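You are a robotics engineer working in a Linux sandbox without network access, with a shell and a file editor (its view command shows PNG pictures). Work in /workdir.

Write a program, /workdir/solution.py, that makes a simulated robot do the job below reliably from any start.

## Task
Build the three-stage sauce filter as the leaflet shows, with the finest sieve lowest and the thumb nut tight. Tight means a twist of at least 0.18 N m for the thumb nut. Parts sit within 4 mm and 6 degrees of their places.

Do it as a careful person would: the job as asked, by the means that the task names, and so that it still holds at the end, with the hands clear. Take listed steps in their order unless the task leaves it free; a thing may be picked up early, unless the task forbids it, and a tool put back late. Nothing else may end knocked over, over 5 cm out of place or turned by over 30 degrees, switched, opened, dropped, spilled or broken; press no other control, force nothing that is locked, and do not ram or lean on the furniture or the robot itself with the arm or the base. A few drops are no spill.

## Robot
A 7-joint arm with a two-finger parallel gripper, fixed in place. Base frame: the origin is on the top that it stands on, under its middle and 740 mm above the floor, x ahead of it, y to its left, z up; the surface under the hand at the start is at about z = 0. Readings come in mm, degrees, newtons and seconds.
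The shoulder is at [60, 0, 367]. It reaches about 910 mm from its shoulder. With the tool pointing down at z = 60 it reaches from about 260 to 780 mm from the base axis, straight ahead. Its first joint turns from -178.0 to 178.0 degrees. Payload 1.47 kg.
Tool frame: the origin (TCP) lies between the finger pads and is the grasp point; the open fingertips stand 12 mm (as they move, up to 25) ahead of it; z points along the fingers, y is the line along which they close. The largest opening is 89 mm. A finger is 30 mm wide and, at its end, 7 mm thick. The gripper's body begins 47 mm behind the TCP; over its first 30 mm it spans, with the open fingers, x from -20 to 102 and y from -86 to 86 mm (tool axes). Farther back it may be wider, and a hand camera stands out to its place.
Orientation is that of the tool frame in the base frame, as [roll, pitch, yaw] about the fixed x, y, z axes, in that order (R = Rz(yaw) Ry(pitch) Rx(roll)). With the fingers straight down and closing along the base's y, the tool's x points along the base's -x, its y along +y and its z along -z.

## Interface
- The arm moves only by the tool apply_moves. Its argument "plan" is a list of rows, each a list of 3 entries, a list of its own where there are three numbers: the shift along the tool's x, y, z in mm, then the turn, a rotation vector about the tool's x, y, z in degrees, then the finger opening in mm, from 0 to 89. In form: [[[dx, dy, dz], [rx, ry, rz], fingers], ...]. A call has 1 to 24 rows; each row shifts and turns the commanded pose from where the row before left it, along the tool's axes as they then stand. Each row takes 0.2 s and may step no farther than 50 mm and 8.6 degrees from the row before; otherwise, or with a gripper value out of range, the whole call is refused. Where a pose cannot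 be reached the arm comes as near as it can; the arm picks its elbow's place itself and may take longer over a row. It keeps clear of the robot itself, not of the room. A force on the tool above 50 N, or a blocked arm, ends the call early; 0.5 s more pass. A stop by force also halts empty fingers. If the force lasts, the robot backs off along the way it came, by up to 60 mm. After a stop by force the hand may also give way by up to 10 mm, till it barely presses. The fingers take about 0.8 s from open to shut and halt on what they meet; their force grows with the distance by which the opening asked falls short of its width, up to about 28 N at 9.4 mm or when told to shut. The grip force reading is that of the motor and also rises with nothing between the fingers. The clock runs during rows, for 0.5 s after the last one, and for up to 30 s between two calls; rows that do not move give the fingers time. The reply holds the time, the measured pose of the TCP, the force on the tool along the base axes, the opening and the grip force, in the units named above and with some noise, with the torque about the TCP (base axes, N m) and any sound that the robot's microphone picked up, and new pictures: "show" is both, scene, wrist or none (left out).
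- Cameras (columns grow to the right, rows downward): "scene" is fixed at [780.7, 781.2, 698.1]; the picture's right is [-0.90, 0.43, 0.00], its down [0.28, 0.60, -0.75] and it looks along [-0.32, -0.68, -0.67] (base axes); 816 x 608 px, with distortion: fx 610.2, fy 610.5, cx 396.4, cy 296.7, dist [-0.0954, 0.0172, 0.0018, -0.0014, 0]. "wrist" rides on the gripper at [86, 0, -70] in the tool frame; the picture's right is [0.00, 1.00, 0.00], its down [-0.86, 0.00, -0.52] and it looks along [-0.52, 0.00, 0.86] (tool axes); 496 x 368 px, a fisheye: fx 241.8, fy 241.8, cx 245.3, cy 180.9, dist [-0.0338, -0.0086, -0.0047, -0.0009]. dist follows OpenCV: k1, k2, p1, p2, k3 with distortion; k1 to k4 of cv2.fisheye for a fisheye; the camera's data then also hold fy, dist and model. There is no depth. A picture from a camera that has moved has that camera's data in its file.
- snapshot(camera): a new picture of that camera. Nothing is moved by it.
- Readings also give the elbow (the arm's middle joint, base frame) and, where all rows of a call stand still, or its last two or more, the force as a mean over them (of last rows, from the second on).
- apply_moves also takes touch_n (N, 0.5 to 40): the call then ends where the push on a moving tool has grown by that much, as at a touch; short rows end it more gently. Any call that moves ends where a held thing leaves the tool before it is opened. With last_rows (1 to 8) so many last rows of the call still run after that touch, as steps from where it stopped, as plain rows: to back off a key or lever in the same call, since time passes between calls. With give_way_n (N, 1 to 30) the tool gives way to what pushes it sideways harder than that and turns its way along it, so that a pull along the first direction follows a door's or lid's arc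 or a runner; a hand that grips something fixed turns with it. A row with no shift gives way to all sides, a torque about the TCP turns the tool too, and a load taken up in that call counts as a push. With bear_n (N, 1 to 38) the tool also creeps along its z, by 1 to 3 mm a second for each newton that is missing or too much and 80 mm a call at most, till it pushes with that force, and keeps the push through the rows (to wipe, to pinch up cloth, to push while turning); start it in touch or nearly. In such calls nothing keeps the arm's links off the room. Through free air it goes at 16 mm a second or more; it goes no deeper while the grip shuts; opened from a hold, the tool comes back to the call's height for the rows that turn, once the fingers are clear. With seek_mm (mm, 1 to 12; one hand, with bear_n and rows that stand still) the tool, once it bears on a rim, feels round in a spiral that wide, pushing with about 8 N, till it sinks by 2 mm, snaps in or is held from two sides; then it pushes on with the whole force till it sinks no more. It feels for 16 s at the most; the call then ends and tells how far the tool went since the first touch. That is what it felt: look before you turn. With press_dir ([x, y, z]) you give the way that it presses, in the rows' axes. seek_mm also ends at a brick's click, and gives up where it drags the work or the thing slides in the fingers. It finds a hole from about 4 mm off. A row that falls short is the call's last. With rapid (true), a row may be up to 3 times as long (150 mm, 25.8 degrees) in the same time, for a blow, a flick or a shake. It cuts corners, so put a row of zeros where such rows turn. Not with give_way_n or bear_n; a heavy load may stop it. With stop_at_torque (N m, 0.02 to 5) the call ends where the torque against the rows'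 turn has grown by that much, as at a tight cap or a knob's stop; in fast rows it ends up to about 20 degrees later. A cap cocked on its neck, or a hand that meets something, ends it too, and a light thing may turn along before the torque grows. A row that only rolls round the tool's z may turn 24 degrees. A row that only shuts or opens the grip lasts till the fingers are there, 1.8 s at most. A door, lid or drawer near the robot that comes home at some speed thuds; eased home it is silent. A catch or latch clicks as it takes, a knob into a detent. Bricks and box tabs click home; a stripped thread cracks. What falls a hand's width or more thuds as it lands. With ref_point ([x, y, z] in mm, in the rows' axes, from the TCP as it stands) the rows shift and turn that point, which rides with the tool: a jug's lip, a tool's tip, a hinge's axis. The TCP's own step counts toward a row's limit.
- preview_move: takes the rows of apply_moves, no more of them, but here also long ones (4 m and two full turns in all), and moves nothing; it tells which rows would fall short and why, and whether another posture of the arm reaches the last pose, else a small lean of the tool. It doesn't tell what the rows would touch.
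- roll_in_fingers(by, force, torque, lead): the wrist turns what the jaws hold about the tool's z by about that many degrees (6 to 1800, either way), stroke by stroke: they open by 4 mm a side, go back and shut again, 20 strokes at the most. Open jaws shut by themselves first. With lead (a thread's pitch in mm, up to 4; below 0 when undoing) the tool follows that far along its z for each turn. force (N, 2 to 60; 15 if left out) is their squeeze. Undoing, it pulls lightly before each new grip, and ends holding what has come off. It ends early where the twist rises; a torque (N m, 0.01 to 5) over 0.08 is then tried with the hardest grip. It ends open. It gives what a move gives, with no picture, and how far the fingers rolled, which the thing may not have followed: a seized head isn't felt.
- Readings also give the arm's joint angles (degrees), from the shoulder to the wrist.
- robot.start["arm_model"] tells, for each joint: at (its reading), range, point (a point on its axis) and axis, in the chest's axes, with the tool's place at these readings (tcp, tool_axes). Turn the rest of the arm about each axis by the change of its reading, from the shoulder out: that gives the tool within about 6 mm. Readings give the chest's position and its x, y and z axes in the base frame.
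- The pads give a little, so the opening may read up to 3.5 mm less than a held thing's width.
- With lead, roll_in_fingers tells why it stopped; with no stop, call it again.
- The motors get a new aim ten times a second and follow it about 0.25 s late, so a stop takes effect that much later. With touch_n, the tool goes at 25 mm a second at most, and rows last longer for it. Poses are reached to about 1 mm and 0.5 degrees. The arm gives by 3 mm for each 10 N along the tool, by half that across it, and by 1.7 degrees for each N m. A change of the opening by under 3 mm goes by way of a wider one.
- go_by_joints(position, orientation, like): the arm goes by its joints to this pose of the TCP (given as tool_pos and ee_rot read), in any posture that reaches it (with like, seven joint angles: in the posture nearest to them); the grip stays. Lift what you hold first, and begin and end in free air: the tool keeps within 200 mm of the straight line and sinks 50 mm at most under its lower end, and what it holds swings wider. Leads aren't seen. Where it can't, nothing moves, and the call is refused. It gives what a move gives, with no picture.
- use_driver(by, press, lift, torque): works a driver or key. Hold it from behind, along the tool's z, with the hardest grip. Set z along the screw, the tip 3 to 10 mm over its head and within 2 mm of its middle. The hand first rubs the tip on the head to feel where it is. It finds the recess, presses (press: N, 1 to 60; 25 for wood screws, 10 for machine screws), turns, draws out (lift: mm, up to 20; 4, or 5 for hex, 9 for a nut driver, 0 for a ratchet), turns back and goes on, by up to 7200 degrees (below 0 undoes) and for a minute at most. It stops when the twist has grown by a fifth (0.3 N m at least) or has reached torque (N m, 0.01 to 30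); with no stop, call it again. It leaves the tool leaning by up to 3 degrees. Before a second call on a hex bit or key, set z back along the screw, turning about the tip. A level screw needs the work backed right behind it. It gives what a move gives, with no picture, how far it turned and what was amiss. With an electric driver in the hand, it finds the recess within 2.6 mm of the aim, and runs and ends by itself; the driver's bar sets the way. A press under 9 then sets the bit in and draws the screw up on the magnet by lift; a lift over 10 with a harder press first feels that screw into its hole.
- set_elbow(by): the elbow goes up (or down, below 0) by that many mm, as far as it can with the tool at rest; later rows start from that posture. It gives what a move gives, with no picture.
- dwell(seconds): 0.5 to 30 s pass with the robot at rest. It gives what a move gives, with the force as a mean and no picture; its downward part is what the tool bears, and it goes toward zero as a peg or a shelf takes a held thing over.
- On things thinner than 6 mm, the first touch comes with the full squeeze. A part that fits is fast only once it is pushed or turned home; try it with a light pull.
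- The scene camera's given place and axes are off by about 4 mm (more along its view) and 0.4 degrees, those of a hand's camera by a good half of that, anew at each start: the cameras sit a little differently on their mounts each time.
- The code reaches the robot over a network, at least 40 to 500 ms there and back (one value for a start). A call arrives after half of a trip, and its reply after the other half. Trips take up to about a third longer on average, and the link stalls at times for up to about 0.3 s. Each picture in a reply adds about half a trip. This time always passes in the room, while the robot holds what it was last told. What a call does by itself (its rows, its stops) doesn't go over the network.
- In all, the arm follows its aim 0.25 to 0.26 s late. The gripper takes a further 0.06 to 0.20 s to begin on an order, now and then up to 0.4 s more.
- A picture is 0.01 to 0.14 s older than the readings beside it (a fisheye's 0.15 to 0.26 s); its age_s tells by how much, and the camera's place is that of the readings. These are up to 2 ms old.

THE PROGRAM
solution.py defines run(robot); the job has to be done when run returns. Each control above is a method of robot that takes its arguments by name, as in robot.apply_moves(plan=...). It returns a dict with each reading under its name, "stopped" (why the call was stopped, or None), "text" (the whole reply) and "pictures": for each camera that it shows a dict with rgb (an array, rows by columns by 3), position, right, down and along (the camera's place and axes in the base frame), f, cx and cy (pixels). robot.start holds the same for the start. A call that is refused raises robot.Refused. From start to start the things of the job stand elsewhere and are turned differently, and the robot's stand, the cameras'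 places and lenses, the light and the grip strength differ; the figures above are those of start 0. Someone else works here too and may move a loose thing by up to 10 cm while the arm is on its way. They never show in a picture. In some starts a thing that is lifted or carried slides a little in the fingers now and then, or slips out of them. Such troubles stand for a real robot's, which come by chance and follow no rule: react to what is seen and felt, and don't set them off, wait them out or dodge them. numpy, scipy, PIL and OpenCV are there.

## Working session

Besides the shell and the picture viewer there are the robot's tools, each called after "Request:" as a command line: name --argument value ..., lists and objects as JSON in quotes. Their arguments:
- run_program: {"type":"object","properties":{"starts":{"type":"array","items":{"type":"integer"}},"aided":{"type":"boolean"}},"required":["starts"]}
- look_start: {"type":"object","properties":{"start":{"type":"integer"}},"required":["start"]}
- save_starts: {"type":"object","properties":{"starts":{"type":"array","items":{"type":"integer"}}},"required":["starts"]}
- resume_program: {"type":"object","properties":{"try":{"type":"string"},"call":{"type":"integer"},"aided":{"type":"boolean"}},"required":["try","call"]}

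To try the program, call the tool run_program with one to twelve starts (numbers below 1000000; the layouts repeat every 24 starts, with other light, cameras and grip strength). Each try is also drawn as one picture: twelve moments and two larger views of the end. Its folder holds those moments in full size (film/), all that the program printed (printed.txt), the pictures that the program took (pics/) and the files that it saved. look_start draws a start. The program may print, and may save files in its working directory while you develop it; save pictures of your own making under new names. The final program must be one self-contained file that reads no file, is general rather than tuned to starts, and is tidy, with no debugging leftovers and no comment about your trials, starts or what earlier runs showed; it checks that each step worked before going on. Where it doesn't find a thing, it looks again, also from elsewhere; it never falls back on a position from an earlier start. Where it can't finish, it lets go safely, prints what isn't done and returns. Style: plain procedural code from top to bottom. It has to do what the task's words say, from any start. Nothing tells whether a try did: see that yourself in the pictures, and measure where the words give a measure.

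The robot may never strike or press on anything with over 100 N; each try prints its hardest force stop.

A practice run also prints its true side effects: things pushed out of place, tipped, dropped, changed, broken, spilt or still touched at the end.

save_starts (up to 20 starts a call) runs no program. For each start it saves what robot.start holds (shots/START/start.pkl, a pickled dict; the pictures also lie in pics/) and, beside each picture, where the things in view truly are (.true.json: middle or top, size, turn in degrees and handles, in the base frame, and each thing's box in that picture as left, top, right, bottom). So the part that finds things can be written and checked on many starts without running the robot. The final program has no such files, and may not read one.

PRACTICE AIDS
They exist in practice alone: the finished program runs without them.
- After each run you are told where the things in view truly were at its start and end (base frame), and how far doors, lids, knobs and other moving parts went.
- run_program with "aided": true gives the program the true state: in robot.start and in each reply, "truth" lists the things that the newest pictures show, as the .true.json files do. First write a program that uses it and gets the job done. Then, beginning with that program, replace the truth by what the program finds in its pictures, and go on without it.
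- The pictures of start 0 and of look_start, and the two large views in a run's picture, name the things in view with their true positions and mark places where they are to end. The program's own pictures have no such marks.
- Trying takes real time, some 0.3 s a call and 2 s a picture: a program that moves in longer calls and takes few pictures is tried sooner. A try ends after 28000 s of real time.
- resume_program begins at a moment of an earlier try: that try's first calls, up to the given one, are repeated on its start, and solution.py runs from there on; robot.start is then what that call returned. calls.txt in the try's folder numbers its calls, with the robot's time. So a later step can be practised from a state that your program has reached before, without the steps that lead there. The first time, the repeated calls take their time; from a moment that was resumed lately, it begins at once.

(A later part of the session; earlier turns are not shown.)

```bash
cd /workdir && ls && ls src && wc -l src/*.py && cat src/j_work.py
```

```text
__pycache__
c.sh
chk.py
dev.py
ed.py
final.py
final_023.py
geo1.py
geo2.py
geo3.py
geo4.py
geo5.py
kin_test.py
mk.sh
mkfinal.py
my
o.sh
o1.txt
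o2.txt
par.sh
pics
runs
rv.py
rv2.py
shots
solution.py
src
src_bak1
src_bak2
src_bak3
src_bak4
src_bak5
src_bak6
src_bak7
start0
t1.py
t10.py
t11.py
t12.py
t13.py
t14.py
t15.py
t16.py
t17.py
t18.py
t19.py
t2.py
t20.py
t21.py
t22.py
t23.py
t24.py
t25.py
t26.py
t27.py
t28.py
t29.py
t3.py
t30.py
t31.py
t32.py
t33.py
t34.py
t35.py
t36.py
t37.py
t38.py
t39.py
t4.py
t40.py
t41.py
t42.py
t43.py
t44.py
t44b.py
t45.py
t46.py
t47.py
t48.py
t49.py
t5.py
t50.py
t51.py
t52.py
t53.py
t54.py
t55.py
t56.py
t57.py
t58.py
t59.py
t6.py
t60.py
t61.py
t62.py
t63.py
t64.py
t65.py
t66.py
t67.py
t68.py
t69.py
t7.py
t70.py
t8.py
t9.py
u.sh
a_geom.py
b_kin.py
c_shapes.py
d_view.py
e_parts.py
f_find.py
g_plan.py
h_move.py
i_survey.py
j_work.py
x_droptest.py
x_hand.py
x_show.py
x_t.py
y_test.py
z_log.py
    64 src/a_geom.py
    81 src/b_kin.py
   100 src/c_shapes.py
   187 src/d_view.py
   163 src/e_parts.py
   373 src/f_find.py
   341 src/g_plan.py
    93 src/h_move.py
   185 src/i_survey.py
   426 src/j_work.py
    26 src/x_droptest.py
    24 src/x_hand.py
    53 src/x_show.py
    71 src/x_t.py
     8 src/y_test.py
    35 src/z_log.py
  2230 total


# ---------------------------------------------------------------- taking a part

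def distance(name, a, b):
    """How far apart two poses of a part are: at its grip (mm) and in its axis (degrees)."""
    point, k = GRIP[name][1] * UP, 0 if name == "arm" else 2
    return np.linalg.norm(carry(a, point) - carry(b, point)), angle(a[:3, k], b[:3, k])


def aligned(name, T, like):
    """A round part's pose, turned about its own axis till it is nearest to another."""
    return T if name == "arm" else frame(swing(like[:3, 2], T[:3, 2]) @ like[:3, :3], T[:3, 3])


def draw_back(robot, rise):
    slide(robot, shifted(hand["aim"], rise * way_in(hand["aim"])))


def let_go(robot, rise=70):
    """Opens the fingers and draws the hand back."""
    name, hand["part"] = hand["part"], None
    set_fingers(robot, gape(name, hand["grip"]))
    draw_back(robot, rise)


def pick(robot, name, plan, banned):
    """Takes a part as planned, if it is where the plan has it, and lifts it. Grips that fail are banned."""
    _, planned, grip, joints = plan
    world[name] = planned
    if not travel(robot, joints):
        banned.append(planned @ grip)
        draw_back(robot, 50)
        return False
    hand["opening"] = width(name, grip) + 20.0
    views = look(robot, show="both")
    if not track(name, views[:1], 35) and not track(name, views, 35):
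        misses.append(carry(planned, centre(name)))
        hunt(robot, name)
        return False
    watch(views, name)
    apart, turned = distance(name, planned, world[name])
    pose = aligned(name, world[name], planned)
    T, opening = pose @ grip, approach(name, pose, grip)[1]
    if apart > 25 or turned > 8 or opening is None:
        return False
    close = look(robot, shifted(T, 40 * way_in(T)))
    q, pose = refit(name, world[name], close)
    say("close", name, q, pose)
    if q < SEEN - 0.1 or distance(name, pose, world[name])[0] > 8:
        world[name] = pose if q > SEEN else world[name]
        banned.append(T)
        draw_back(robot, 50)
        return False
    pose = world[name] = aligned(name, refit(name, pose, close + views[:1])[1], planned)
    T, hand["opening"] = pose @ grip, float(opening)
    above = shifted(T, 35 * way_in(T))
    follow(robot, line(hand["aim"], above, 5) + line(above, T, 4), touch_n=4)
    if np.linalg.norm((T - tool())[:3, 3]) > 3:
        say("blocked", name, 0, inverse(T) @ tool())
        banned.append(T)
        draw_back(robot, 70)
        return False
    set_fingers(robot, 0)
    held = inverse(tool()) @ pose
    held[1, 3] -= carry(held, carry(grip, 15 * UP) * UP)[1]
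    hand["part"], hand["grip"] = name, inverse(held)
    say("shut", name, hand["reply"]["opening"], held)
    if abs(hand["reply"]["opening"] - width(name, grip) + 0.5) > 3:
        banned.append(T)
        misses.append(carry(pose, centre(name)))
        let_go(robot, HOVER)
        hunt(robot, name)
        return False
    misses.clear()
    off, clear = shifted(T, 10 * UP), shifted(T, max(HOVER, JOINT[name][3] + 10) * UP)
    follow(robot, line(hand["aim"], off, 5) + line(off, clear, 20))
    return True


def take(robot, name, to_fit):
    """Gets a part into the fingers. If it can't be fitted as it is held, gives the tilt to put it down with."""
    banned = []
    for attempt in range(12):
        if name not in world and not hunt(robot, name):
            raise Stuck(f"the {name} was not found within reach")
        plan, tilt = choose_pick(name, to_fit, joints_now(), banned)
        say("plan" if tilt is None else f"aside{tilt}", name, plan[0], plan[1])
        if np.isinf(plan[0]):
            if attempt > 2 and not banned:
                misses.append(carry(world[name], centre(name)))
            banned.clear()
            hunt(robot, name)
        elif pick(robot, name, plan, banned):
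            return tilt
    raise Stuck(f"the {name} could not be taken")


def measure_grip(view):
    """Finds how the part sits in the fingers; it may have slid down in them or, after a knock, have tilted."""
    name, held = hand["part"], inverse(hand["grip"])
    views = [dict(nearby(view), T=inverse(view["tool"]) @ view["T"])]
    down = -view["tool"][2, :3] * [1, 0, 1]
    sideways = 0.3 if name == "nut" else 0.8
    guesses = [(0, 0, [sideways, 0.5, 0.3, 0.2, 0.2, 0.3], 0.05)]
    guesses += [(slid, 0, [sideways / 2, 0.5, 1, 0.2, 0.2, 0.3], 0) for slid in (3, 5.5, 8, 11, 14)]
    if name != "nut":
        guesses += [(slid, tilt, [2, 0.5, 2, 0.2, 5, 0.3], -0.14) for slid in (0, 6) for tilt in (-20, -7, 7, 20)]
    best = (0, 0, held)
    for slid, tilt, slack, bonus in guesses:
        if best[0] < 0.8 + bonus:
            guess = moved(held, np.r_[slid * down, 0, tilt, 0], fingertip(width(name, hand["grip"])) * UP)
            T = fit(FORM[name], guess, views, slack, (4, 2.5, 1.5, 1.0, 0.7))
            q = edge_share(name, T, views)
            aside = np.linalg.norm(np.cross(carry(T, centre(name)) - carry(held, centre(name)), down))
            best = max(best, (q + bonus - 0.025 * min(aside, 3), q, T), key=lambda one: one[0])
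    say("grip", name, best[1], inverse(held) @ best[2])
    if best[1] > SEEN - 0.1:
        hand["grip"] = inverse(best[2])
    world[name] = view["tool"] @ inverse(hand["grip"])


def over(goal, turned, height):
    """The tool's pose that has the held part at a height over its goal."""
    return shifted(frame(turned, goal[:3, 3]) @ hand["grip"], height * UP)


def put_aside(robot, name, tilt):
    """Puts the held part down on a free spot, with a tilt."""
    tried = []
    for _ in range(4):
        tried.append(free_spot(name, tried))
        _, goal, joints = best_rest(name, hand["grip"], tried[-1], tilt, joints_now())
        if joints is not None and travel(robot, joints):
            measure_grip(look(robot)[0])
            slide(robot, over(goal, goal[:3, :3], 14))
            if slide(robot, over(goal, goal[:3, :3], -14), 1.5, touch_n=2):
                slide(robot, over(goal, goal[:3, :3], 40))
                continue
            say("put", name, 0, world[name])
            let_go(robot)
            if tilt or name == "funnel":
                fallen.add(name)
                hunt(robot, name)
            return
    raise Stuck(f"there is nowhere to put the {name}")


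# ---------------------------------------------------------------- fitting a part

HOME = 2.8
STACK = ORDER[ORDER.index("funnel"):]

# The quality that a part must show in its place: more where the rim of its bare mate looks like it.
LEAST_IN_PLACE = {"jar": 0.28, "funnel": 0.33, "plate": 0.1, "lid": 0.35}


def locate(name, T, views):
    """Fits a level thing of known height to the views, from a pose that may be some millimetres off."""
    views = screened(name, T, views)
    guesses = [T, sweep(name, T, views, 21, 3)[1]]
    poses = [fit(FORM[name], guess, views, [3, 3, 0.01, 0.01, 0.01, 3], (4, 2.5, 1.5, 1.0, 0.7)) for guess in guesses]
    return max(((quality(name, T, views), T) for T in poses), key=lambda one: one[0])


def measure_mate(name, views):
    """Finds the part's mate anew; tells whether it shows."""
    mate = JOINT[name][0]
    q, T = locate(mate, world[mate], views)
    say("mate", mate, q, T)
    if q > 0.2:
        move_filter(T @ inverse(world[mate]))
    return q > 0.2


def still_to_go(name):
    return world[name][2, 3] - JOINT[name][2]


def lower(robot, name, top):
    """Takes the tool to a pose and then down till the held part meets something; tells whether it did."""
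    way = still_to_go(name) + top[2, 3] - hand["aim"][2, 3] + 12
    poses = line(hand["aim"], top, 2.5) + line(top, shifted(top, -way * UP), 1.5 if way < 27 else 3)
    touched = not follow(robot, poses, touch_n=3)
    say("pushed", name, still_to_go(name), inverse(seat(name)) @ world[name])
    return touched


def feel_in(robot, name):
    """Feels for the way in where the held part bears on a rim, and lowers it on."""
    for _ in range(3):
        before = still_to_go(name)
        if before > HOME:
            press(robot, 8, [hand["aim"]] * 2, seek_mm=4)
            say("sought", name, still_to_go(name), inverse(seat(name)) @ world[name])
        if not HOME < still_to_go(name) < before - 1.5:
            return
        lower(robot, name, hand["aim"])


def centre_on_ring(robot, name):
    """Eases the held part, within its play, toward the ring's axis, so that the stack grows straight."""
    off = (seat("funnel") - world[name])[:3, 3] * [1, 1, 0]
    if np.linalg.norm(off) > 0.6:
        slide(robot, shifted(hand["aim"], unit(off) * min(np.linalg.norm(off), 1.5)), 0.8)
        say("eased", name, np.linalg.norm(off), inverse(seat("funnel")) @ world[name])


def catch_thread(robot, again):
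    """Turns the nut on the stud, on a later attempt after feeling for it; tells by a light pull whether it has caught."""
    if again:
        press(robot, 5, [hand["aim"]] * 2, seek_mm=3)
    say("sought", "nut", still_to_go("nut"), inverse(seat("nut")) @ world["nut"])
    turned = moved(hand["aim"], np.r_[0, 0, 0, 0, 0, -min(138, 165 - joints_now()[6])], world["nut"][:3, 3])
    press(robot, 3, line(hand["aim"], turned, 30))
    seated = hand["aim"]
    follow(robot, [shifted(seated, 3.5 * UP)] * 4)
    pull = -hand["reply"].get("mean force", hand["reply"]["contact_force"])[2]
    say("pull", "nut", pull, inverse(seat("nut")) @ world["nut"])
    slide(robot, shifted(seated, UP))
    return pull > 1.5


def tighten(robot):
    """Screws the nut down; tells whether the twist rose as it should."""
    hand["part"] = None
    set_fingers(robot, gape("nut", hand["grip"]))
    R = swing(tool()[:3, 2], -UP) @ tool()[:3, :3]
    axis = frame(R, world["nut"][:3, 3] + (GRIP["nut"][1] + fingertip(GRIP["nut"][0])) * UP)
    slide(robot, axis @ inverse(tool()) @ hand["aim"])
    tight = False
    for _ in range(5):
        reply = robot.roll_in_fingers(by=1800, force=15, torque=0.26, lead=1.25)
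        take_note(reply, pose_of(reply))
        say("rolled", "nut", reply["fingers rolled"], tool())
        tight = "torque asked" in (reply["stopped"] or "")
        if tight:
            break
    hand["opening"] = reply["opening"]
    draw_back(robot, 70)
    return tight


def push_home(robot, name, turned, views, again):
    """Lowers the held part into its mate; tells whether it got all the way, or for the nut onto the thread."""
    depth = JOINT[name][3]
    views = look(robot, over(seat(name), seat(name)[:3, :3] if name == "arm" else turned, depth + 8)) + views
    measure_grip(views[0])
    measure_mate(name, views)
    top = over(seat(name), seat(name)[:3, :3] if name == "arm" else turned, depth + 3)
    if not lower(robot, name, top @ inverse(tool()) @ hand["aim"]):
        return False
    if name == "nut":
        return still_to_go(name) > 3 and catch_thread(robot, again)
    if again or name not in STACK:
        feel_in(robot, name)
    home = -6 < still_to_go(name) <= HOME
    if home and name in STACK:
        centre_on_ring(robot, name)
    return home


def fit_part(robot, name):
    """Takes the held part to its place and fits it, still holding it; tells whether that worked."""
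    rise, stand_checked, again = JOINT[name][3] + 25, False, False
    for _ in range(4):
        near = np.r_[joints_now()[:6], -70] if name == "nut" else joints_now()
        _, T, joints = best_place(name, hand["grip"], seat(name), rise, near)
        if joints is None or not travel(robot, joints):
            return False
        views = look(robot)
        measure_grip(views[0])
        if not measure_mate(name, views) and not stand_checked:
            find_stand_again(robot)
            stand_checked = True
        elif push_home(robot, name, T[:3, :3], views, again):
            return True
        else:
            slide(robot, shifted(hand["aim"], (rise - still_to_go(name)) * UP), 10)
            again = True
    return False


def sieve_shows(view):
    """Whether the top sieve's red rim shows in the cup, where the splash plate would hide it. The middle is left out,
    for the plate's stem may mirror red."""
    mouth = np.vstack([hoop(r, 43, n=4 * r) for r in range(7, 23)])
    across = heading(bearing(carry(inverse(world["cup"]), view["T"][:3, 3])) + 90)
    return tinted(nearby(view), carry(world["cup"], mouth[abs(mouth @ across) > 6]), "red")[0].mean() > 0.005


def sits(name, views):
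    """Whether the views show a part level in its place; if so, notes just where."""
    q, level = locate(name, seat(name), views)
    hidden = screened(name, level, views)
    free = fit(FORM[name], level, hidden, [3, 3, 3, 3, 3, 3], (4, 2.5, 1.5, 1.0, 0.7))
    say("level", name, q, inverse(seat(name)) @ level)
    say("free", name, quality(name, free, hidden), inverse(seat(name)) @ free)
    askew = name != "plate" and (abs(free[2, 3] - level[2, 3]) > 4 or angle(free[:3, 2], UP) > 5)
    if q < LEAST_IN_PLACE.get(name, 0.24) or askew and quality(name, free, hidden) > q + 0.06:
        return False
    world[name] = level
    measured = (name == "plate" or JOINT[name][0] not in STACK) and measure_mate(name, views)
    off = distance(name, level, seat(name))[0]
    if name == "plate" and name in fallen:
        return off < 4 and not any(map(sieve_shows, views))
    return off < (4 if measured and name == "jar" else 12)


def perched(name, views):
    """The likeliest pose for a part that has come to rest askew on its mate."""
    views, pivot = screened(name, seat(name), views), carry(seat(name), centre(name))
    guesses = [moved(seat(name), np.r_[0, 0, 4, tilt * heading(a)], pivot) for tilt in (10, 20, 32) for a in range(0, 360, 45)]
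    guesses += [shifted(seat(name), z * UP) for z in range(0, JOINT[name][3] + 4, 4)]
    tries = sorted((sweep(name, T, views, 9, 3) for T in guesses), key=lambda one: -one[0])
    poses = [settle(name, T, views, (4, 2.5, 1.5, 1.0, 0.7)) for _, T in tries[:5]]
    return max(poses, key=lambda T: quality(name, T, views))


def in_place(robot, name):
    """Looks where a part has got to after it left the fingers; tells whether it sits in its place."""
    hand["opening"] = 89.0
    views, left_at = look(robot), world[name]
    if JOINT[name][0] in ["stand"] + fitted and np.linalg.norm((left_at - seat(name))[:2, 3]) < 60:
        if sits(name, views):
            return True
        rise_to(robot, 300)
        views += view_from_above(robot, seat(name)[:3, 3], turn(UP, 70) @ tool()[:3, 0], 300)
        if sits(name, views):
            return True
        fallen.add(name)
        world[name] = perched(name, views)
        if track(name, views, 35):
            return False
    hunt(robot, name)
    return False


# ---------------------------------------------------------------- the job

def slipped(robot, name):
    print(f"The {name} slipped out of the fingers.")
    fallen.add(name)
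    rise_to(robot, max(200, tool()[2, 3] + 60))


def clear_away(robot, name):
    """Moves a part to a free spot, where that can be done."""
    for _ in range(3):
        if name not in world or np.isinf(choose_pick(name, False, joints_now(), [])[0][0]):
            return
        try:
            return put_aside(robot, name, take(robot, name, False))
        except Slipped:
            slipped(robot, name)
            in_place(robot, name)


def check_stack(robot):
    """Looks the stack over from the top down; what has come off it is to be fitted again."""
    while fitted and fitted[-1] in STACK:
        name = fitted.pop()
        view_from_above(robot, seat(name)[:3, 3], far_side(), 280)
        if in_place(robot, name):
            return fitted.append(name)


def work_on(robot, name):
    """Takes a part once, and fits it or puts it down where it can be taken better."""
    try:
        tilt = take(robot, name, True)
        if tilt is not None:
            return put_aside(robot, name, tilt)
        if not fit_part(robot, name):
            put_aside(robot, name, 0)
            return check_stack(robot)
        if name == "nut":
            done = tighten(robot)
        else:
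            let_go(robot)
            fallen.discard(name)
            done = True
    except Slipped:
        slipped(robot, name)
        done = name != "nut"
    if in_place(robot, name) and done:
        fitted.append(name)


def build(robot):
    """Gets the parts into their places in the leaflet's order."""
    taken = []
    while fitted != ORDER:
        name = ORDER[len(fitted)]
        if taken.count(name) == 9:
            raise Stuck(f"the {name} could not be fitted")
        taken.append(name)
        work_on(robot, name)


def set_down(robot):
    """Lowers what the hand holds till it rests on something, and lets go."""
    try:
        slide(robot, shifted(hand["aim"], -hand["aim"][2, 3] * UP), 4, touch_n=3)
        let_go(robot)
    except Slipped:
        pass


def run(robot):
    for knowledge in (world, table, cameras, fallen, misses, fitted):
        knowledge.clear()
    hand.update(opening=89.0, part=None)
    learn_arm(robot.start)
    take_note(robot.start, pose_of(robot.start))
    try:
        survey(robot)
        for name in awkward_parts(joints_now()):
            clear_away(robot, name)
        build(robot)
        print("The filter is built and the thumb nut is tight.")
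    except Exception as trouble:
        print(f"Not done: {trouble}. Still to fit: {', '.join(name for name in ORDER if name not in fitted)}.")
        if hand["part"]:
            set_down(robot)
    rise_to(robot, 340)
```

```bash
cd /workdir && cp final_023.py solution.py && cat src/g_plan.py && cat src/h_move.py && cat src/y_test.py && cat mk.sh u.sh c.sh
```

```text
# ---------------------------------------------------------------- planning

# Each part's mate, where it ends along the mate's x axis, its height in the end, and how far it goes in.
JOINT = {
    "jar": ("stand", SEAT, 13, 4), "sleeve": ("stand", 0, 13, 116), "arm": ("stand", 0, 95, 34), "nut": ("arm", 0, 121, 8),
    "funnel": ("arm", SEAT, 69, 34), "blue": ("funnel", 0, 114, 7), "yellow": ("blue", 0, 132, 7),
    "red": ("yellow", 0, 150, 7), "cup": ("red", 0, 167.6, 7), "plate": ("cup", 0, 175.5, 35), "lid": ("cup", 0, 203.3, 7),
}

# Each part's width in the fingers, the height of the fingertips on it, how much higher they go when the hand leans,
# and how far the hand may lean as it fits the part.
GRIP = {
    "jar": (54, 20, 4, 60), "sleeve": (26.4, 52, 0, 60), "arm": (26, 9.5, 8, 40), "nut": (33, 6, 12, 0),
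    "funnel": (58, 37, 12, 40), "blue": (58, 9.5, 8, 40), "yellow": (58, 9.5, 8, 40), "red": (58, 9.5, 8, 40),
    "cup": (58, 16, 4, 60), "plate": (13, 13, 0, 10), "lid": (20, 12.5, 14, 30),
}

# For a part that is taken from the side or from below: its greatest width, the height at which it has that,
# and the tilt at which it is put down on its way to being upright.
BELLY = {
    "jar": (54, 28, 90), "sleeve": (26.4, 41, 90), "arm": (26, 15, 0), "nut": (33, 16.5, 90), "funnel": (58, 43, 90),
    "blue": (58, 15.5, 90), "yellow": (58, 15.5, 90), "red": (58, 15.5, 90), "cup": (58, 25, 90),
    "plate": (49.5, 1.2, 40), "lid": (60, 8, 70),
}
HOVER = 90.0
hand = {"opening": 89.0, "part": None}


def skin_points(boxes, step):
    """Points all over some boxes."""
    points = []
    for box in boxes:
        axes = [np.linspace(low, high, int(np.ceil((high - low) / step)) + 1) for low, high in box.T]
        grid = np.stack(np.meshgrid(*axes), -1).reshape(-1, 3)
        points.append(grid[box_gap(box, grid) > -0.01])
    return np.vstack(points)


PALM_POINTS = skin_points(PALM, 20)
SIZE = {name: np.linalg.norm(form["points"], axis=1).max() for name, form in FORM.items()}


@lru_cache(64)
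def hand_points(opening):
    return np.vstack([skin_points(pads(opening), 7.5), skin_points(fingers(opening)[2:], 14), PALM_POINTS])


def room(points, skip=()):
    """The least distance of points from the table, the robot's base and all things but some; 40 at the most."""
    points = points.reshape(-1, 3)
    low, high = points.min(0), points.max(0)
    least = min(40, low[2] + 1, fixture_gap(points[::7]).min() - 5)
    if np.linalg.norm(np.clip([0, 40], low[:2], high[:2]) - [0, 40]) < 270:
        least = min(least, robot_gap(points).min() - 3)
    for name, T in world.items():
        reach = SIZE[name] + least + 5
        if least > 0 and name not in skip and np.linalg.norm(np.clip(T[:3, 3], low, high) - T[:3, 3]) < reach:
            offsets = points - T[:3, 3]
            near = points[np.einsum("ij,ij->i", offsets, offsets) < reach ** 2]
            bore = -drum_gap(26, 9, 99, carry(inverse(T), near)) if name == "cup" else -np.inf
            least = min(least, np.maximum(gap(name, T, near), bore).min(initial=least))
    return least


def hand_room(poses, opening, skip):
    """The least distance of the hand, in some poses, from all things but some. The thin post is looked at on its own."""
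    least = room(np.array([carry(T, hand_points(opening)) for T in poses]), skip)
    if "stand" in world:
        post = np.vstack([carry(inverse(T) @ world["stand"], np.outer(np.linspace(20, 122, 18), UP)) for T in poses])
        least = min(least, *(box_gap(box, post).min() - 7 for box in fingers(opening) + PALM))
    return least


def link_room(joints):
    """The least distance of the arm's links from the table and all that is round it."""
    links = forward(joints)[1].reshape(-1, 3)
    near = [gap(name, T, links).min() for name, T in world.items()
            if np.linalg.norm(links - T[:3, 3], axis=1).min() < SIZE[name] + 100]
    return min(links[:, 2].min(), fixture_gap(links).min(), *near) - 52


def posture(T, near, weight=1 / 150):
    """The best joint angles for a pose and their cost; None and infinity if it is out of reach."""
    q = postures(T)
    if not len(q):
        return None, np.inf
    cost = strain(q) + (((q - near) * weight) ** 2).sum(1)
    return q[cost.argmin()], cost.min()


def landing(T, rise, near):
    """Joint angles from which the tool comes down to a pose by a rise, and their cost."""
    low, cost = posture(T, near, 1 / 200)
    if low is None:
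        return None, np.inf
    high, more = posture(shifted(T, rise), low, 1 / 60)
    if high is None:
        return None, np.inf
    way = np.linspace(low, low + (high - low) * max(1, HOVER / np.linalg.norm(rise)), 8)
    return high, (cost + more) / 2 + (max(0, 22 - singular_gap(way).min()) / 6) ** 2


def width(name, grip):
    """How wide a part is where a grip has it."""
    return (GRIP if grip[2, 2] < -0.42 else BELLY)[name][0]


def hold(name, azimuth, lean, higher, deeper):
    """The tool's pose in a part's axes for one way of holding it. A leaning hand may reach past the part's axis."""
    R = turn(UP, azimuth) @ DOWNWARD @ turn([0, 1, 0], lean)
    if abs(lean) <= 60:
        _, height, extra, _ = GRIP[name]
        tip = (height + higher + extra * abs(np.sin(np.radians(lean)))) * UP + deeper * R[:, 2] * [1, 1, 0]
    else:
        tip = BELLY[name][1] * UP + higher * R[:, 0] + deeper * R[:, 2]
    return frame(R, tip - fingertip(width(name, R)) * R[:, 2])


def depths(lean):
    """The choices for how high and how deep the fingers take a part, each with its cost."""
    if abs(lean) > 60:
        return [(higher, deeper, abs(higher) / 8 + (9 - deeper) / 5) for higher in (0, 6, -6, 11, -11) for deeper in (9, 4, 0)]
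    shallow = 2 * np.sin(np.radians(lean)) ** 2
    return [(0, 0, shallow), (3, 0, shallow + 1)] + [(0, 8, 0)] * (lean != 0) + [(0, -7, 8)] * (abs(lean) >= 40)


def way_in(T):
    """The direction, nearest to straight up, in which the open fingers pass a part."""
    return unit(UP - T[2, 1] * T[:3, 1])


def cramped(distance, least):
    return np.inf if distance < least else 6 / (distance - least + 1) - 6 / (41 - least)


def gape(name, grip):
    """The opening with which the fingers leave a part."""
    return width(name, grip) + (6 if name == "plate" else 10)


def approach(name, pose, grip):
    """What it costs to bring the open fingers down to a grip on a part, and how far to open them for it."""
    T, shut, best = pose @ grip, width(name, grip), (np.inf, None)
    for opening, least, cost in ((shut + 20, 2.5, 0), (shut + 8, 0.5, 5)):
        if cost < best[0]:
            way = [shifted(T, rise * way_in(T)) for rise in (0, 15, 35, 60, HOVER)]
            clear = min(hand_room(way, opening, [name]), hand_room([T], shut, [name]))
            best = min(best, (cost + cramped(clear, least), opening), key=lambda one: one[0])
    return best


def place_cost(name, pose, grip, rise, near):
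    """What it costs to bring a held part down to a pose; also gives the joint angles to start from."""
    joints, cost = landing(pose @ grip, rise * UP, near)
    if joints is None or link_room(joints) < 15:
        return np.inf, None
    way = [shifted(pose @ grip, z * UP) for z in np.linspace(0, max(rise, 60), 4)]
    return cost + cramped(hand_room(way, gape(name, grip), [name, "cup"] if name == "plate" else [name]), 1.5), joints


def best_place(name, grip, goal, rise, near):
    """The best way to turn a held part about the upright at a goal: cost, the part's pose, joint angles.
    A part that is laid on its side is to point so that the hand can stand it up afterwards."""
    turns = [0] if name == "arm" and rise > 40 else range(0, 360, 15)
    options, best = [], (np.inf, None, None)
    for T in (moved(goal, np.r_[0, 0, 0, 0, 0, a], carry(goal, centre(name))) for a in turns):
        again = frame(turn(UP, bearing(-T[:3, 2])) @ DOWNWARD @ turn([0, 1, 0], 55), T[:3, 3])
        later = landing(again, HOVER * UP, near)[1] if T[2, 2] < 0.1 else 0
        options.append((landing(T @ grip, rise * UP, near)[1] + later, later, T))
    for least, later, T in sorted(options, key=lambda one: one[0]):
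        if least >= best[0]:
            break
        cost, joints = place_cost(name, T, grip, rise, near)
        best = min(best, (cost + later, T, joints), key=lambda one: one[0])
    return best


def upright(name, T):
    """A round part's pose, turned so that its y axis is level."""
    if name == "arm" or abs(T[2, 2]) > 0.9999:
        return T
    y = unit(np.cross(UP, T[:3, 2]))
    return frame(np.array([np.cross(y, T[:3, 2]), y, T[:3, 2]]).T, T[:3, 3])


def seat(name):
    """Where a part belongs, going by its mate's pose."""
    mate, offset, height, depth = JOINT[name]
    mouth = carry(world[mate], [offset, 0, height + depth - world[mate][2, 3]])
    return frame(turn(UP, bearing(world["stand"][:3, 0])), [mouth[0], mouth[1], height])


def free_spot(name, tried=()):
    """A place on the table or a board, in easy reach and clear of everything, where a part can rest for a while."""
    size = np.linalg.norm(FORM[name]["points"] - centre(name), axis=1).max()
    places = carry(world["stand"], spots(np.array([50.0, 0, 0]), (190, 380), 15)).reshape(-1, 3)
    edge, places[:, 2] = board_gap(places), floor_under(places)
    clear = np.min([gap(other, T, places + z * UP) for other, T in world.items() for z in (10, 40, 110)
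                    if other != name and "board" not in other], 0) - size
    from_stack = np.linalg.norm(places - carry(world["stand"], [50, 0, 0]), axis=1)
    reach = np.linalg.norm(places - arm["shoulder"] * [1, 1, 0], axis=1)
    score = np.minimum(clear, 70) + np.minimum(clear - 12, 0) * 10 + np.minimum(from_stack, 190) / 3 - abs(reach - 450) / 4
    score -= 100 * ((edge > -size - 5) & (edge < size + 25)) + np.linalg.norm(places - world[name][:3, 3], axis=1) / 25
    for place in tried:
        score -= 200 * (np.linalg.norm(places - place, axis=1) < 100)
    if "leaflet" in world:
        score += np.minimum(gap("leaflet", world["leaflet"], places + 150 * UP), 220) / 5
    return places[score.argmax()]


def best_rest(name, grip, spot, tilt, near):
    """The best way to put a held part down on a spot, tilted so far toward where the hand would be upright."""
    R = turn(np.cross(UP, grip[:3, 2]), tilt)
    return best_place(name, grip, resting(name, R, centre(name), spot + (6 if tilt else 0) * UP), 40, near)


def best_pick(name, spot, tilt, most_lean, near, banned):
    """The best way to take a part so that it can be put on a spot with a tilt or, with no spot, be fitted.
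    Gives the cost, the part's pose, the tool's pose in the part's axes and the joint angles above it."""
    poses = [upright(name, world[name])]
    if name == "sleeve":
        poses.append(poses[0] @ frame(turn([0, 1, 0], 180), [0, 0, 82]))
    options = []
    for T in poses:
        for azimuth in range(0, 360, 90 if name == "arm" else 15):
            for lean in range(-most_lean, most_lean + 1, 10):
                tool = T @ hold(name, azimuth, lean, 0, -7)
                if tool[2, 2] < -0.35 and not any(np.abs(tool - old)[:3, :3].max() < 0.15 for old in banned):
                    cost = landing(tool, HOVER * way_in(tool), near)[1]
                    cost += ((abs(lean) - tilt) / 25) ** 2 + (angle(tool[:3, 2], -UP) / 35) ** 2 * (tilt > 0)
                    options += [(cost + more, T, (azimuth, lean, *depth)) for *depth, more in depths(lean)]
    best, places = (np.inf, None, None, None), {}
    for cost, T, way in sorted(options, key=lambda one: one[0]):
        if cost + min(places.values(), default=0) * 0.5 >= best[0] or cost > 25:
            break
        grip = hold(name, *way)
        joints = landing(T @ grip, HOVER * way_in(T @ grip), near)[0]
        cost += np.inf if joints is None else approach(name, T, grip)[0]
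        if cost < best[0]:
            key = way if name == "arm" else way[1:]
            if key not in places:
                places[key] = (best_place(name, grip, seat(name), JOINT[name][3] + 25, near) if spot is None else
                               best_rest(name, grip, spot, tilt, near))[0]
            cost += places[key] + cramped(link_room(joints), 12)
            best = min(best, (cost, T, grip, joints), key=lambda one: one[0])
    return best


def choose_pick(name, to_fit, near, banned):
    """The best way to take a part, and a tilt if it can't be fitted as it is then held. It is then to be put down
    somewhere else with that tilt: upright if it can be, or else on its side, or at the least as it lies."""
    best, rest = (np.inf, None, None, None), None
    if to_fit:
        best = best_pick(name, None, 0, GRIP[name][3], near, banned)
    lying, ways = angle(world[name][:3, 2], UP), [(0, 60, 8)]
    if lying > 45:
        ways.append((BELLY[name][2], 150, 24))
        ways += [(tilt, 170, 15 + tilt / 6) for tilt in TUMBLED.get(name, ()) if 100 < tilt < lying + 20]
    for tilt, most_lean, detour in ways:
        if best[0] > detour + 3:
            cost, *plan = best_pick(name, free_spot(name), tilt, most_lean, near, banned)
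            if cost + detour < best[0]:
                best, rest = (cost + detour, *plan), tilt
    return best, rest


def awkward_parts(near):
    """The parts that lie on the stand, or that will be hard to get at once the filter grows beside them."""
    now, names = dict(world), []
    for name in ORDER:
        if name in now:
            on_stand = gap("stand", now["stand"], carry(now[name], FORM[name]["points"])).min() < 8
            names += [name] if on_stand or choose_pick(name, True, near, [])[0][0] > 20 else []
        world[name] = seat(name)
    world.clear()
    world.update(now)
    return names


def posture_room(joints):
    """The least distance of the arm, the hand and what it holds from everything else."""
    T, name = forward(joints)[0][0], hand["part"]
    least = min(link_room(joints), hand_room([T], hand["reply"]["opening"], [name]))
    return min(least, room(carry(T @ inverse(hand["grip"]), FORM[name]["points"][::4]), [name])) if name else least


def leg_room(a, b, ends):
    """By how much a way that goes straight in the joints is clear. Less room is asked for near the ends of the route."""
    q = np.linspace(a, b, int(np.abs(b - a)[:6].max() / 4 + abs(b - a)[6] / 15) + 3)
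    poses = forward(q)[0]
    tcp = poses[:, :3, 3]
    stray = np.linalg.norm(tcp - np.linspace(tcp[0], tcp[-1], len(q)), axis=1).max()
    if tcp[:, 2].min() < min(tcp[0, 2], tcp[-1, 2]) - 40 or stray > 170:
        return -np.inf
    least = np.inf
    for joints, T in zip(q[1:], poses[1:]):
        wanted = min(25, *(clear - 3 + 0.15 * np.linalg.norm(T[:3, 3] - place) for place, clear in ends))
        least = min(least, posture_room(joints) - wanted)
        if least < -25:
            return -np.inf
    return least


def stopovers(q):
    """Postures near a given one, with the hand lifted, drawn toward the robot or turned more upright."""
    T = forward(q)[0][0]
    out = (T[:3, 3] - arm["shoulder"]) * [1, 1, 0]
    reach, found = np.linalg.norm(out), []
    for R in (T[:3, :3], swing(T[:3, 2], unit(T[:3, 2] - 2 * UP)) @ T[:3, :3]):
        for height in (190, 260, 330, 400):
            for most in (900, 560, 400):
                place = arm["shoulder"] * [1, 1, 0] + unit(out) * np.clip(reach, 270, most) + max(height, T[2, 3]) * UP
                joints, cost = posture(frame(R, place), q, 1 / 45)
                if cost < 14 and all(np.abs(joints - other).max() > 4 for other in found + [q]):
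                    found.append(joints)
    return found


def route(start, end):
    """The shortest row of postures that takes the arm to another one clear of everything, or else the clearest."""
    ends = [(forward(q)[0][0, :3, 3], posture_room(q)) for q in (start, end)]
    if leg_room(start, end, ends) >= 0:
        return [end]
    early, halfway, late = (stopovers(start + share * (end - start)) for share in (0, 0.5, 1))
    ways = [[]] + [[q] for q in early + halfway + late] + [[a, b] for a in early for b in halfway + late]
    ways += [[a, b] for a in halfway for b in late] + [[a, b, c] for a in early[::2] for b in halfway[::2] for c in late[::2]]
    ways.sort(key=lambda via: np.linalg.norm(np.diff([start, *via, end], axis=0)[:, :6], axis=1).sum() + 15 * len(via))
    legs, best = {}, (-np.inf, None)
    for via in ways:
        least = np.inf
        for a, b in zip([start, *via], [*via, end]):
            if least > best[0] and (id(a), id(b)) not in legs:
                legs[id(a), id(b)] = leg_room(a, b, ends)
            least = min(least, legs.get((id(a), id(b)), -np.inf))
        best = max(best, (least, [*via, end]), key=lambda one: one[0])
        if best[0] >= 0 or len(legs) > 300:
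            break
    say("route", "", best[0], None)
    return best[1]


# ---------------------------------------------------------------- moving

class Slipped(Exception):
    """The part has left the fingers."""


def take_note(reply, aim):
    """Keeps the newest readings and the commanded pose; tells whether a move got to its end."""
    arrived = not reply["stopped"] and not any("out of reach" in key for key in reply)
    hand["reply"], hand["aim"] = reply, aim if arrived else pose_of(reply)
    name = hand["part"]
    if name:
        world[name] = pose_of(reply) @ inverse(hand["grip"])
        if "left the tool" in (reply["stopped"] or "") or reply["opening"] < width(name, hand["grip"]) - 7:
            hand["part"] = None
            raise Slipped
    return arrived


def tool():
    return pose_of(hand["reply"])


def joints_now():
    return np.array(hand["reply"]["joint angles"], float)


def follow(robot, poses, **options):
    """Sends the tool through a row of poses."""
    for k in range(0, len(poses), 24):
        way = [hand["aim"]] + poses[k:k + 24]
        steps = [inverse(a) @ b for a, b in zip(way, way[1:])]
        rows = [[step[:3, 3].round(3).tolist(), rotvec(step[:3, :3]).round(3).tolist(), hand["opening"]] for step in steps]
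        if not take_note(robot.apply_moves(plan=rows, **options), way[-1]):
            return False
    return True


def line(start, goal, step):
    """Poses along the straight way from one pose to another."""
    shift, spin = goal[:3, 3] - start[:3, 3], rotvec(start[:3, :3].T @ goal[:3, :3])
    n = int(np.ceil(max(np.linalg.norm(shift) / step, np.linalg.norm(spin) / 6, 1)))
    return [frame(start[:3, :3] @ turn(spin, np.linalg.norm(spin) * k / n), start[:3, 3] + shift * k / n)
            for k in range(1, n + 1)]


def slide(robot, goal, step=30, **options):
    return follow(robot, line(hand["aim"], goal, step), **options)


def set_fingers(robot, opening):
    hand["opening"] = float(opening)
    follow(robot, [hand["aim"]])


def look(robot, goal=None, show="wrist"):
    """Goes straight to a pose if one is given, comes to rest and gives the cameras' views."""
    if goal is None or not follow(robot, line(hand["aim"], goal, 10) + [goal] * 2, show=show, touch_n=5):
        follow(robot, [hand["aim"]], show=show)
    return [wrist_view(hand["reply"])] + ([scene_view(hand["reply"])] if show == "both" else [])


def swing_to(robot, joints):
    """Takes the arm straight to a posture; where the robot finds no way by its joints, the tool is led there."""
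    T = forward(joints)[0][0]
    yaw = bearing(T[:3, 0])
    rest = turn(UP, -yaw) @ T[:3, :3]
    angles = np.r_[np.degrees([np.arctan2(-rest[1, 2], rest[1, 1]), np.arctan2(-rest[2, 0], rest[0, 0])]), yaw]
    try:
        return take_note(robot.go_by_joints(position=T[:3, 3].tolist(), orientation=angles.tolist(),
                                            like=joints.tolist()), T)
    except robot.Refused:
        way = forward(np.linspace(joints_now(), joints, int(np.abs(joints - joints_now()).max() / 3) + 2))[0]
        return follow(robot, [pose for a, b in zip([hand["aim"], *way[1:]], way[1:]) for pose in line(a, b, 40)])


def travel(robot, joints):
    """Takes the arm to a posture, over and round whatever is in between; tells whether it got there."""
    way = route(joints_now(), joints)
    return way is not None and all(swing_to(robot, q) for q in way)


def rise_to(robot, height):
    """Lifts the tool straight up to a height."""
    return hand["aim"][2, 3] >= height or slide(robot, shifted(hand["aim"], (height - hand["aim"][2, 3]) * UP))


def press(robot, force, poses, **options):
    """Goes through a row of poses while pushing straight down with a force."""
    follow(robot, poses, bear_n=force, press_dir=(-hand["aim"][2, :3]).tolist(), **options)
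    hand["aim"] = tool()
_work_on=work_on; _done=[]
def work_on(robot,name):
    _work_on(robot,name)
    if fitted and fitted[-1]=='red' and not _done:
        _done.append(1); belief=dict(world); k=1+int(robot.start['pictures']['scene']['f']*10)%2
        for n in ['red','yellow'][:k]:
            fitted.pop(); put_aside(robot,n,take(robot,n,False)); say('DROP',n,0,world[n])
        world.update({n:belief[n] for n in('red','yellow')}); fitted[:]=ORDER[:8]
#!/bin/bash
cd /workdir; cat src/[a-j]_*.py ${1:+src/y_test.py} src/z_log.py > solution.py; python -c "import solution"
#!/bin/bash
# unusual lines only
for r in "$@"; do echo "== $r $(tail -n1 runs/$r/printed.txt | cut -c1-12) $(grep '^#' runs/$r/out.txt | tail -1 | cut -d' ' -f1,2)"; grep -E "DROP|slipped|hunt|aside|put |blocked|again|pull|inf|Not done|force|reach|sought (jar|fun|blu|yel|red|cup|pla|lid)|route  -[1-9]" runs/$r/out.txt | sed 's/ yaw .*//; s/ tilt / /; s/, /,/g; s/\.[0-9]\([],]\)/\1/g; s/^#//; s/The \(.*\) slipped.*/SLIP \1/' | cut -c1-90 | paste -sd'|' ; done
#!/bin/bash
# compact log between call numbers: c.sh RUN from to [grep -v pattern]
awk -v a=$2 -v b=$3 '/^#/{n=substr($1,2)+0} n>=a&&n<=b' runs/$1/out.txt | grep -vE "${4:-^$}" | sed 's/ yaw .*//; s/ tilt / /; s/, /,/g; s/\.[0-9]\([],@]\)/\1/g; s/^#//; s/ t[0-9]* / /; s/  */ /g; s/stopped in row/row/' | cut -c1-80 | paste -sd'|'
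```

```bash
cd /workdir && cat src/i_survey.py && ls runs | tail -8
```

```text
# ---------------------------------------------------------------- looking over the table

fitted = []


class Stuck(Exception):
    """The job can't go on."""


def view_from_above(robot, place, away, height, show="wrist"):
    """Looks down on a place from a height, with the camera on the side that a direction points to."""
    out = (place - arm["shoulder"]) * [1, 1, 0]
    position = arm["shoulder"] * [1, 1, 0] + unit(out) * np.clip(np.linalg.norm(out), 300, 600) + height * UP
    joints, _ = posture(frame(turn(UP, bearing(away)) @ DOWNWARD, position), joints_now())
    if joints is not None:
        travel(robot, joints)
    return look(robot, show=show)


def strip():
    """The part of the table that the things lie on."""
    return world["stand"] @ frame(p=[50, 0, 0]), (300, 500)


def far_side():
    """The direction across the strip that points away from the robot."""
    across = world["stand"][:3, 0]
    return across * np.sign(across @ (strip()[0][:3, 3] - arm["shoulder"]))


def remount(views, mount):
    views[0]["camera"]["mount"] = mount
    for view in views:
        view["T"] = view["told"] @ mount


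def find(name, views, area, least=SEEN):
    """Looks for a thing and notes where it is; tells whether it was found."""
    if name == "leaflet":
        sides = [strip()[0] @ frame(turn(UP, a)) @ frame(p=[190, 0, 0]) for a in (0, 180)]
        q, T = search_flat(name, views, sides, 170)
    elif "board" in name:
        q, T = search_flat(name, views, [strip()[0] @ frame(p=[0, 240 if "left" in name else -240, 0])], 70)
    else:
        q, T = search(name, views, area)
    say("find", name, q, T)
    if q > least:
        world[name] = T
    return q > least


def tune_cameras(views, scene):
    """Corrects both cameras' mounts by the things found so far."""
    names = [name for name in world if name in ORDER + ["stand"]]
    things = [[FORM[name], world[name], [5, 5, 2, 3, 3, 3] if name in ORDER else [5, 5, 0.3, 0.01, 0.01, 2]]
              for name in names]
    remount(views, calibrate(views, things + [[FINGER_EDGES, None, [1e-3] * 6]], [3, 3, 3, 0.2, 0.2, 0.2], (1.5, 1, 0.7)))
    world.update({name: thing[1] for name, thing in zip(names, things)})
    things = [[FORM[name], world[name], [0.01] * 6] for name in names]
    remount([scene], calibrate([scene], things, [4, 4, 6, 0.4, 0.4, 0.4], (6, 4, 2.5, 1.5, 1, 0.7)))


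def survey(robot):
    """Finds the stand, the leaflet, the boards and the parts."""
    first = wrist_view(robot.start)
    eye = scene_view(robot.start)["T"]
    centre = eye[:3, 3] - eye[:3, 2] * eye[2, 3] / eye[2, 2]
    rise_to(robot, 340)
    views = []
    for offset in (0, 40, -40):
        out = turn(UP, offset) @ ((centre - arm["shoulder"]) * [1, 1, 0])
        views += view_from_above(robot, arm["shoulder"] + out, out, 340)
        remount(views + [first], calibrate(views + [first], [[FINGER_EDGES, None, [1e-3] * 6]], [3, 3, 3, 0.2, 0.2, 0.2],
                                           (6, 4, 2.5, 1.5, 1, 0.7)))
        learn_table(views + [first], centre)
        if find("stand", views, (frame(p=centre), (300, 300)), 0.35):
            break
    else:
        raise Stuck("the stand was not found")
    views, scenes = [], []
    along = np.cross(UP, far_side())
    for offset in np.array([1, 0, -1]) * np.copysign(270, along @ (tool()[:3, 3] - strip()[0][:3, 3])):
        wrist, scene = view_from_above(robot, strip()[0][:3, 3] + offset * along, far_side(), 310, "both")
        views.append(wrist)
        scenes.append(scene)
    scene = max(scenes, key=lambda view: view["free"].mean())
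    learn_table(views, strip()[0][:3, 3])
    learn_table([scene], strip()[0][:3, 3])
    find("stand", views, (world["stand"], (200, 200)))
    for name in ("blue", "yellow", "red", "sleeve", "arm", "lid", "plate"):
        find(name, views, strip())
    tune_cameras(views, scene)
    for name in ("leaflet", "left board", "right board"):
        find(name, views + [scene], None, 0.15)
    across = [world[name][:3, 0] for name in ("stand", "leaflet", "left board", "right board") if name in world]
    skew = np.median([(bearing(way) - bearing(far_side()) + 90) % 180 - 90 for way in across])
    table["middle"] = frame(turn(UP, bearing(far_side()) + skew), strip()[0][:3, 3])
    find("holder", views, strip(), 0.4)
    for name in ("nut", "funnel", "cup", "jar"):
        if find(name, views + [scene], strip()) and name == "funnel":
            world.setdefault("holder", frame(p=world["funnel"][:3, 3] * [1, 1, 0] + 10 * UP))
    for name in ORDER:
        if name in world:
            world[name] = refit(name, world[name], views)[1]
    for name in ORDER:
        if name not in world:
            hunt(robot, name)


def hunt(robot, name):
    """Looks for a part from several sides, first round about where it last was and then all over the table.
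    The longer the search, the fainter a find may be. Tells whether there was one."""
    along, place = np.cross(UP, far_side()), strip()[0][:3, 3]
    rounds = [(place - back * far_side(), (250, 0, -250), height, swivel, (strip()[0], size)) for back, height, swivel, size
              in ((0, 310, 0, (300, 500)), (90, 290, 35, (300, 500)), (170, 360, -35, (450, 650)))]
    if name in world:
        place = carry(world.pop(name), centre(name)) * [1, 1, 0]
        rounds.insert(0, (place, (80, -80), 270, 0, (frame(p=place), (200, 200))))
    rise_to(robot, 270)
    hand["opening"], best = 89.0, (0.0, None, None)
    for k, (place, offsets, height, swivel, area) in enumerate(rounds):
        away, side = turn(UP, swivel) @ far_side(), np.copysign(1, along @ (tool()[:3, 3] - place))
        views, scenes = zip(*[view_from_above(robot, place + side * offset * along, away, height, "both") for offset in offsets])
        views += (max(scenes, key=lambda view: sample(view["free"], project(view, spots(place, 200, 15))).mean()),)
        best = max(best, (*search(name, views, area), views), key=lambda one: one[0])
        say("hunt", name, best[0], best[1])
        if best[0] > SEEN - 0.035 * k:
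            world[name] = refit(name, *best[1:])[1]
            watch(views, name)
            return True
    return False


def move_filter(shift):
    """Notes that the stand has moved, with all that is on it."""
    for name in ["stand"] + fitted:
        world[name] = shift @ world[name]


def find_stand_again(robot):
    """Looks from several sides whether the stand has moved. A faint find, as under a tall stack, is too rough to
    count unless it is far off."""
    rise_to(robot, 340)
    for swivel in (0, 70, -70):
        away = turn(UP, swivel) @ far_side()
        views = view_from_above(robot, strip()[0][:3, 3] - 60 * away, away, 340, "both")
        held = {hand["part"]: world[hand["part"]]} if hand["part"] else {}
        views = [without(view, held) for view in screened("stand", world["stand"], views)]
        q, T = search_flat("stand", views, [world["stand"]], 130)
        say("again", "stand", q, T)
        if q > SEEN - 0.05:
            if q > SEEN + 0.05 or np.linalg.norm((T - world["stand"])[:3, 3]) > 15:
                move_filter(T @ inverse(world["stand"]))
            return


def track(name, views, reach):
    """Brings a loose thing's pose up to date, looking so far round about where it may have moved or turned over.
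    Tells whether it shows."""
    q, T = refit(name, world[name], views)
    say("track", name, q, T)
    if q < SEEN + 0.1 or name in fallen or name == "nut":
        if name not in ORDER:
            other_q, other = search_flat(name, screened(name, T, views), [world[name]], reach)
        else:
            other_q, other = search(name, views, (frame(p=carry(world[name], middle(name)) * [1, 1, 0]), (reach, reach)))
        say("   search", name, other_q, other)
        if other_q > q + (0.12 if q > SEEN + 0.1 and name != "nut" else 0.04):
            q, T = max((q, T), refit(name, other, views), key=lambda one: one[0])
    if q > SEEN - 0.04 and name == "stand":
        move_filter(T @ inverse(world[name]))
    elif q > SEEN - 0.04:
        world[name] = T
    return q > SEEN - 0.04


def watch(views, target):
    """Checks that the other loose things in view are still where they were."""
    for name, T in list(world.items()):
        if name not in [target, "holder"] + fitted and "board" not in name:
            hidden = screened(name, T, views)
            if in_view(name, T, hidden) > 0.6 and max(quality(name, settle(name, T, [view]), [view]) for view in hidden) < 0.22:
                track(name, views, 130)
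023_start197
023_start198
023_start199
023_start200
024_start197
025_start172
025_start181
025_start197
```

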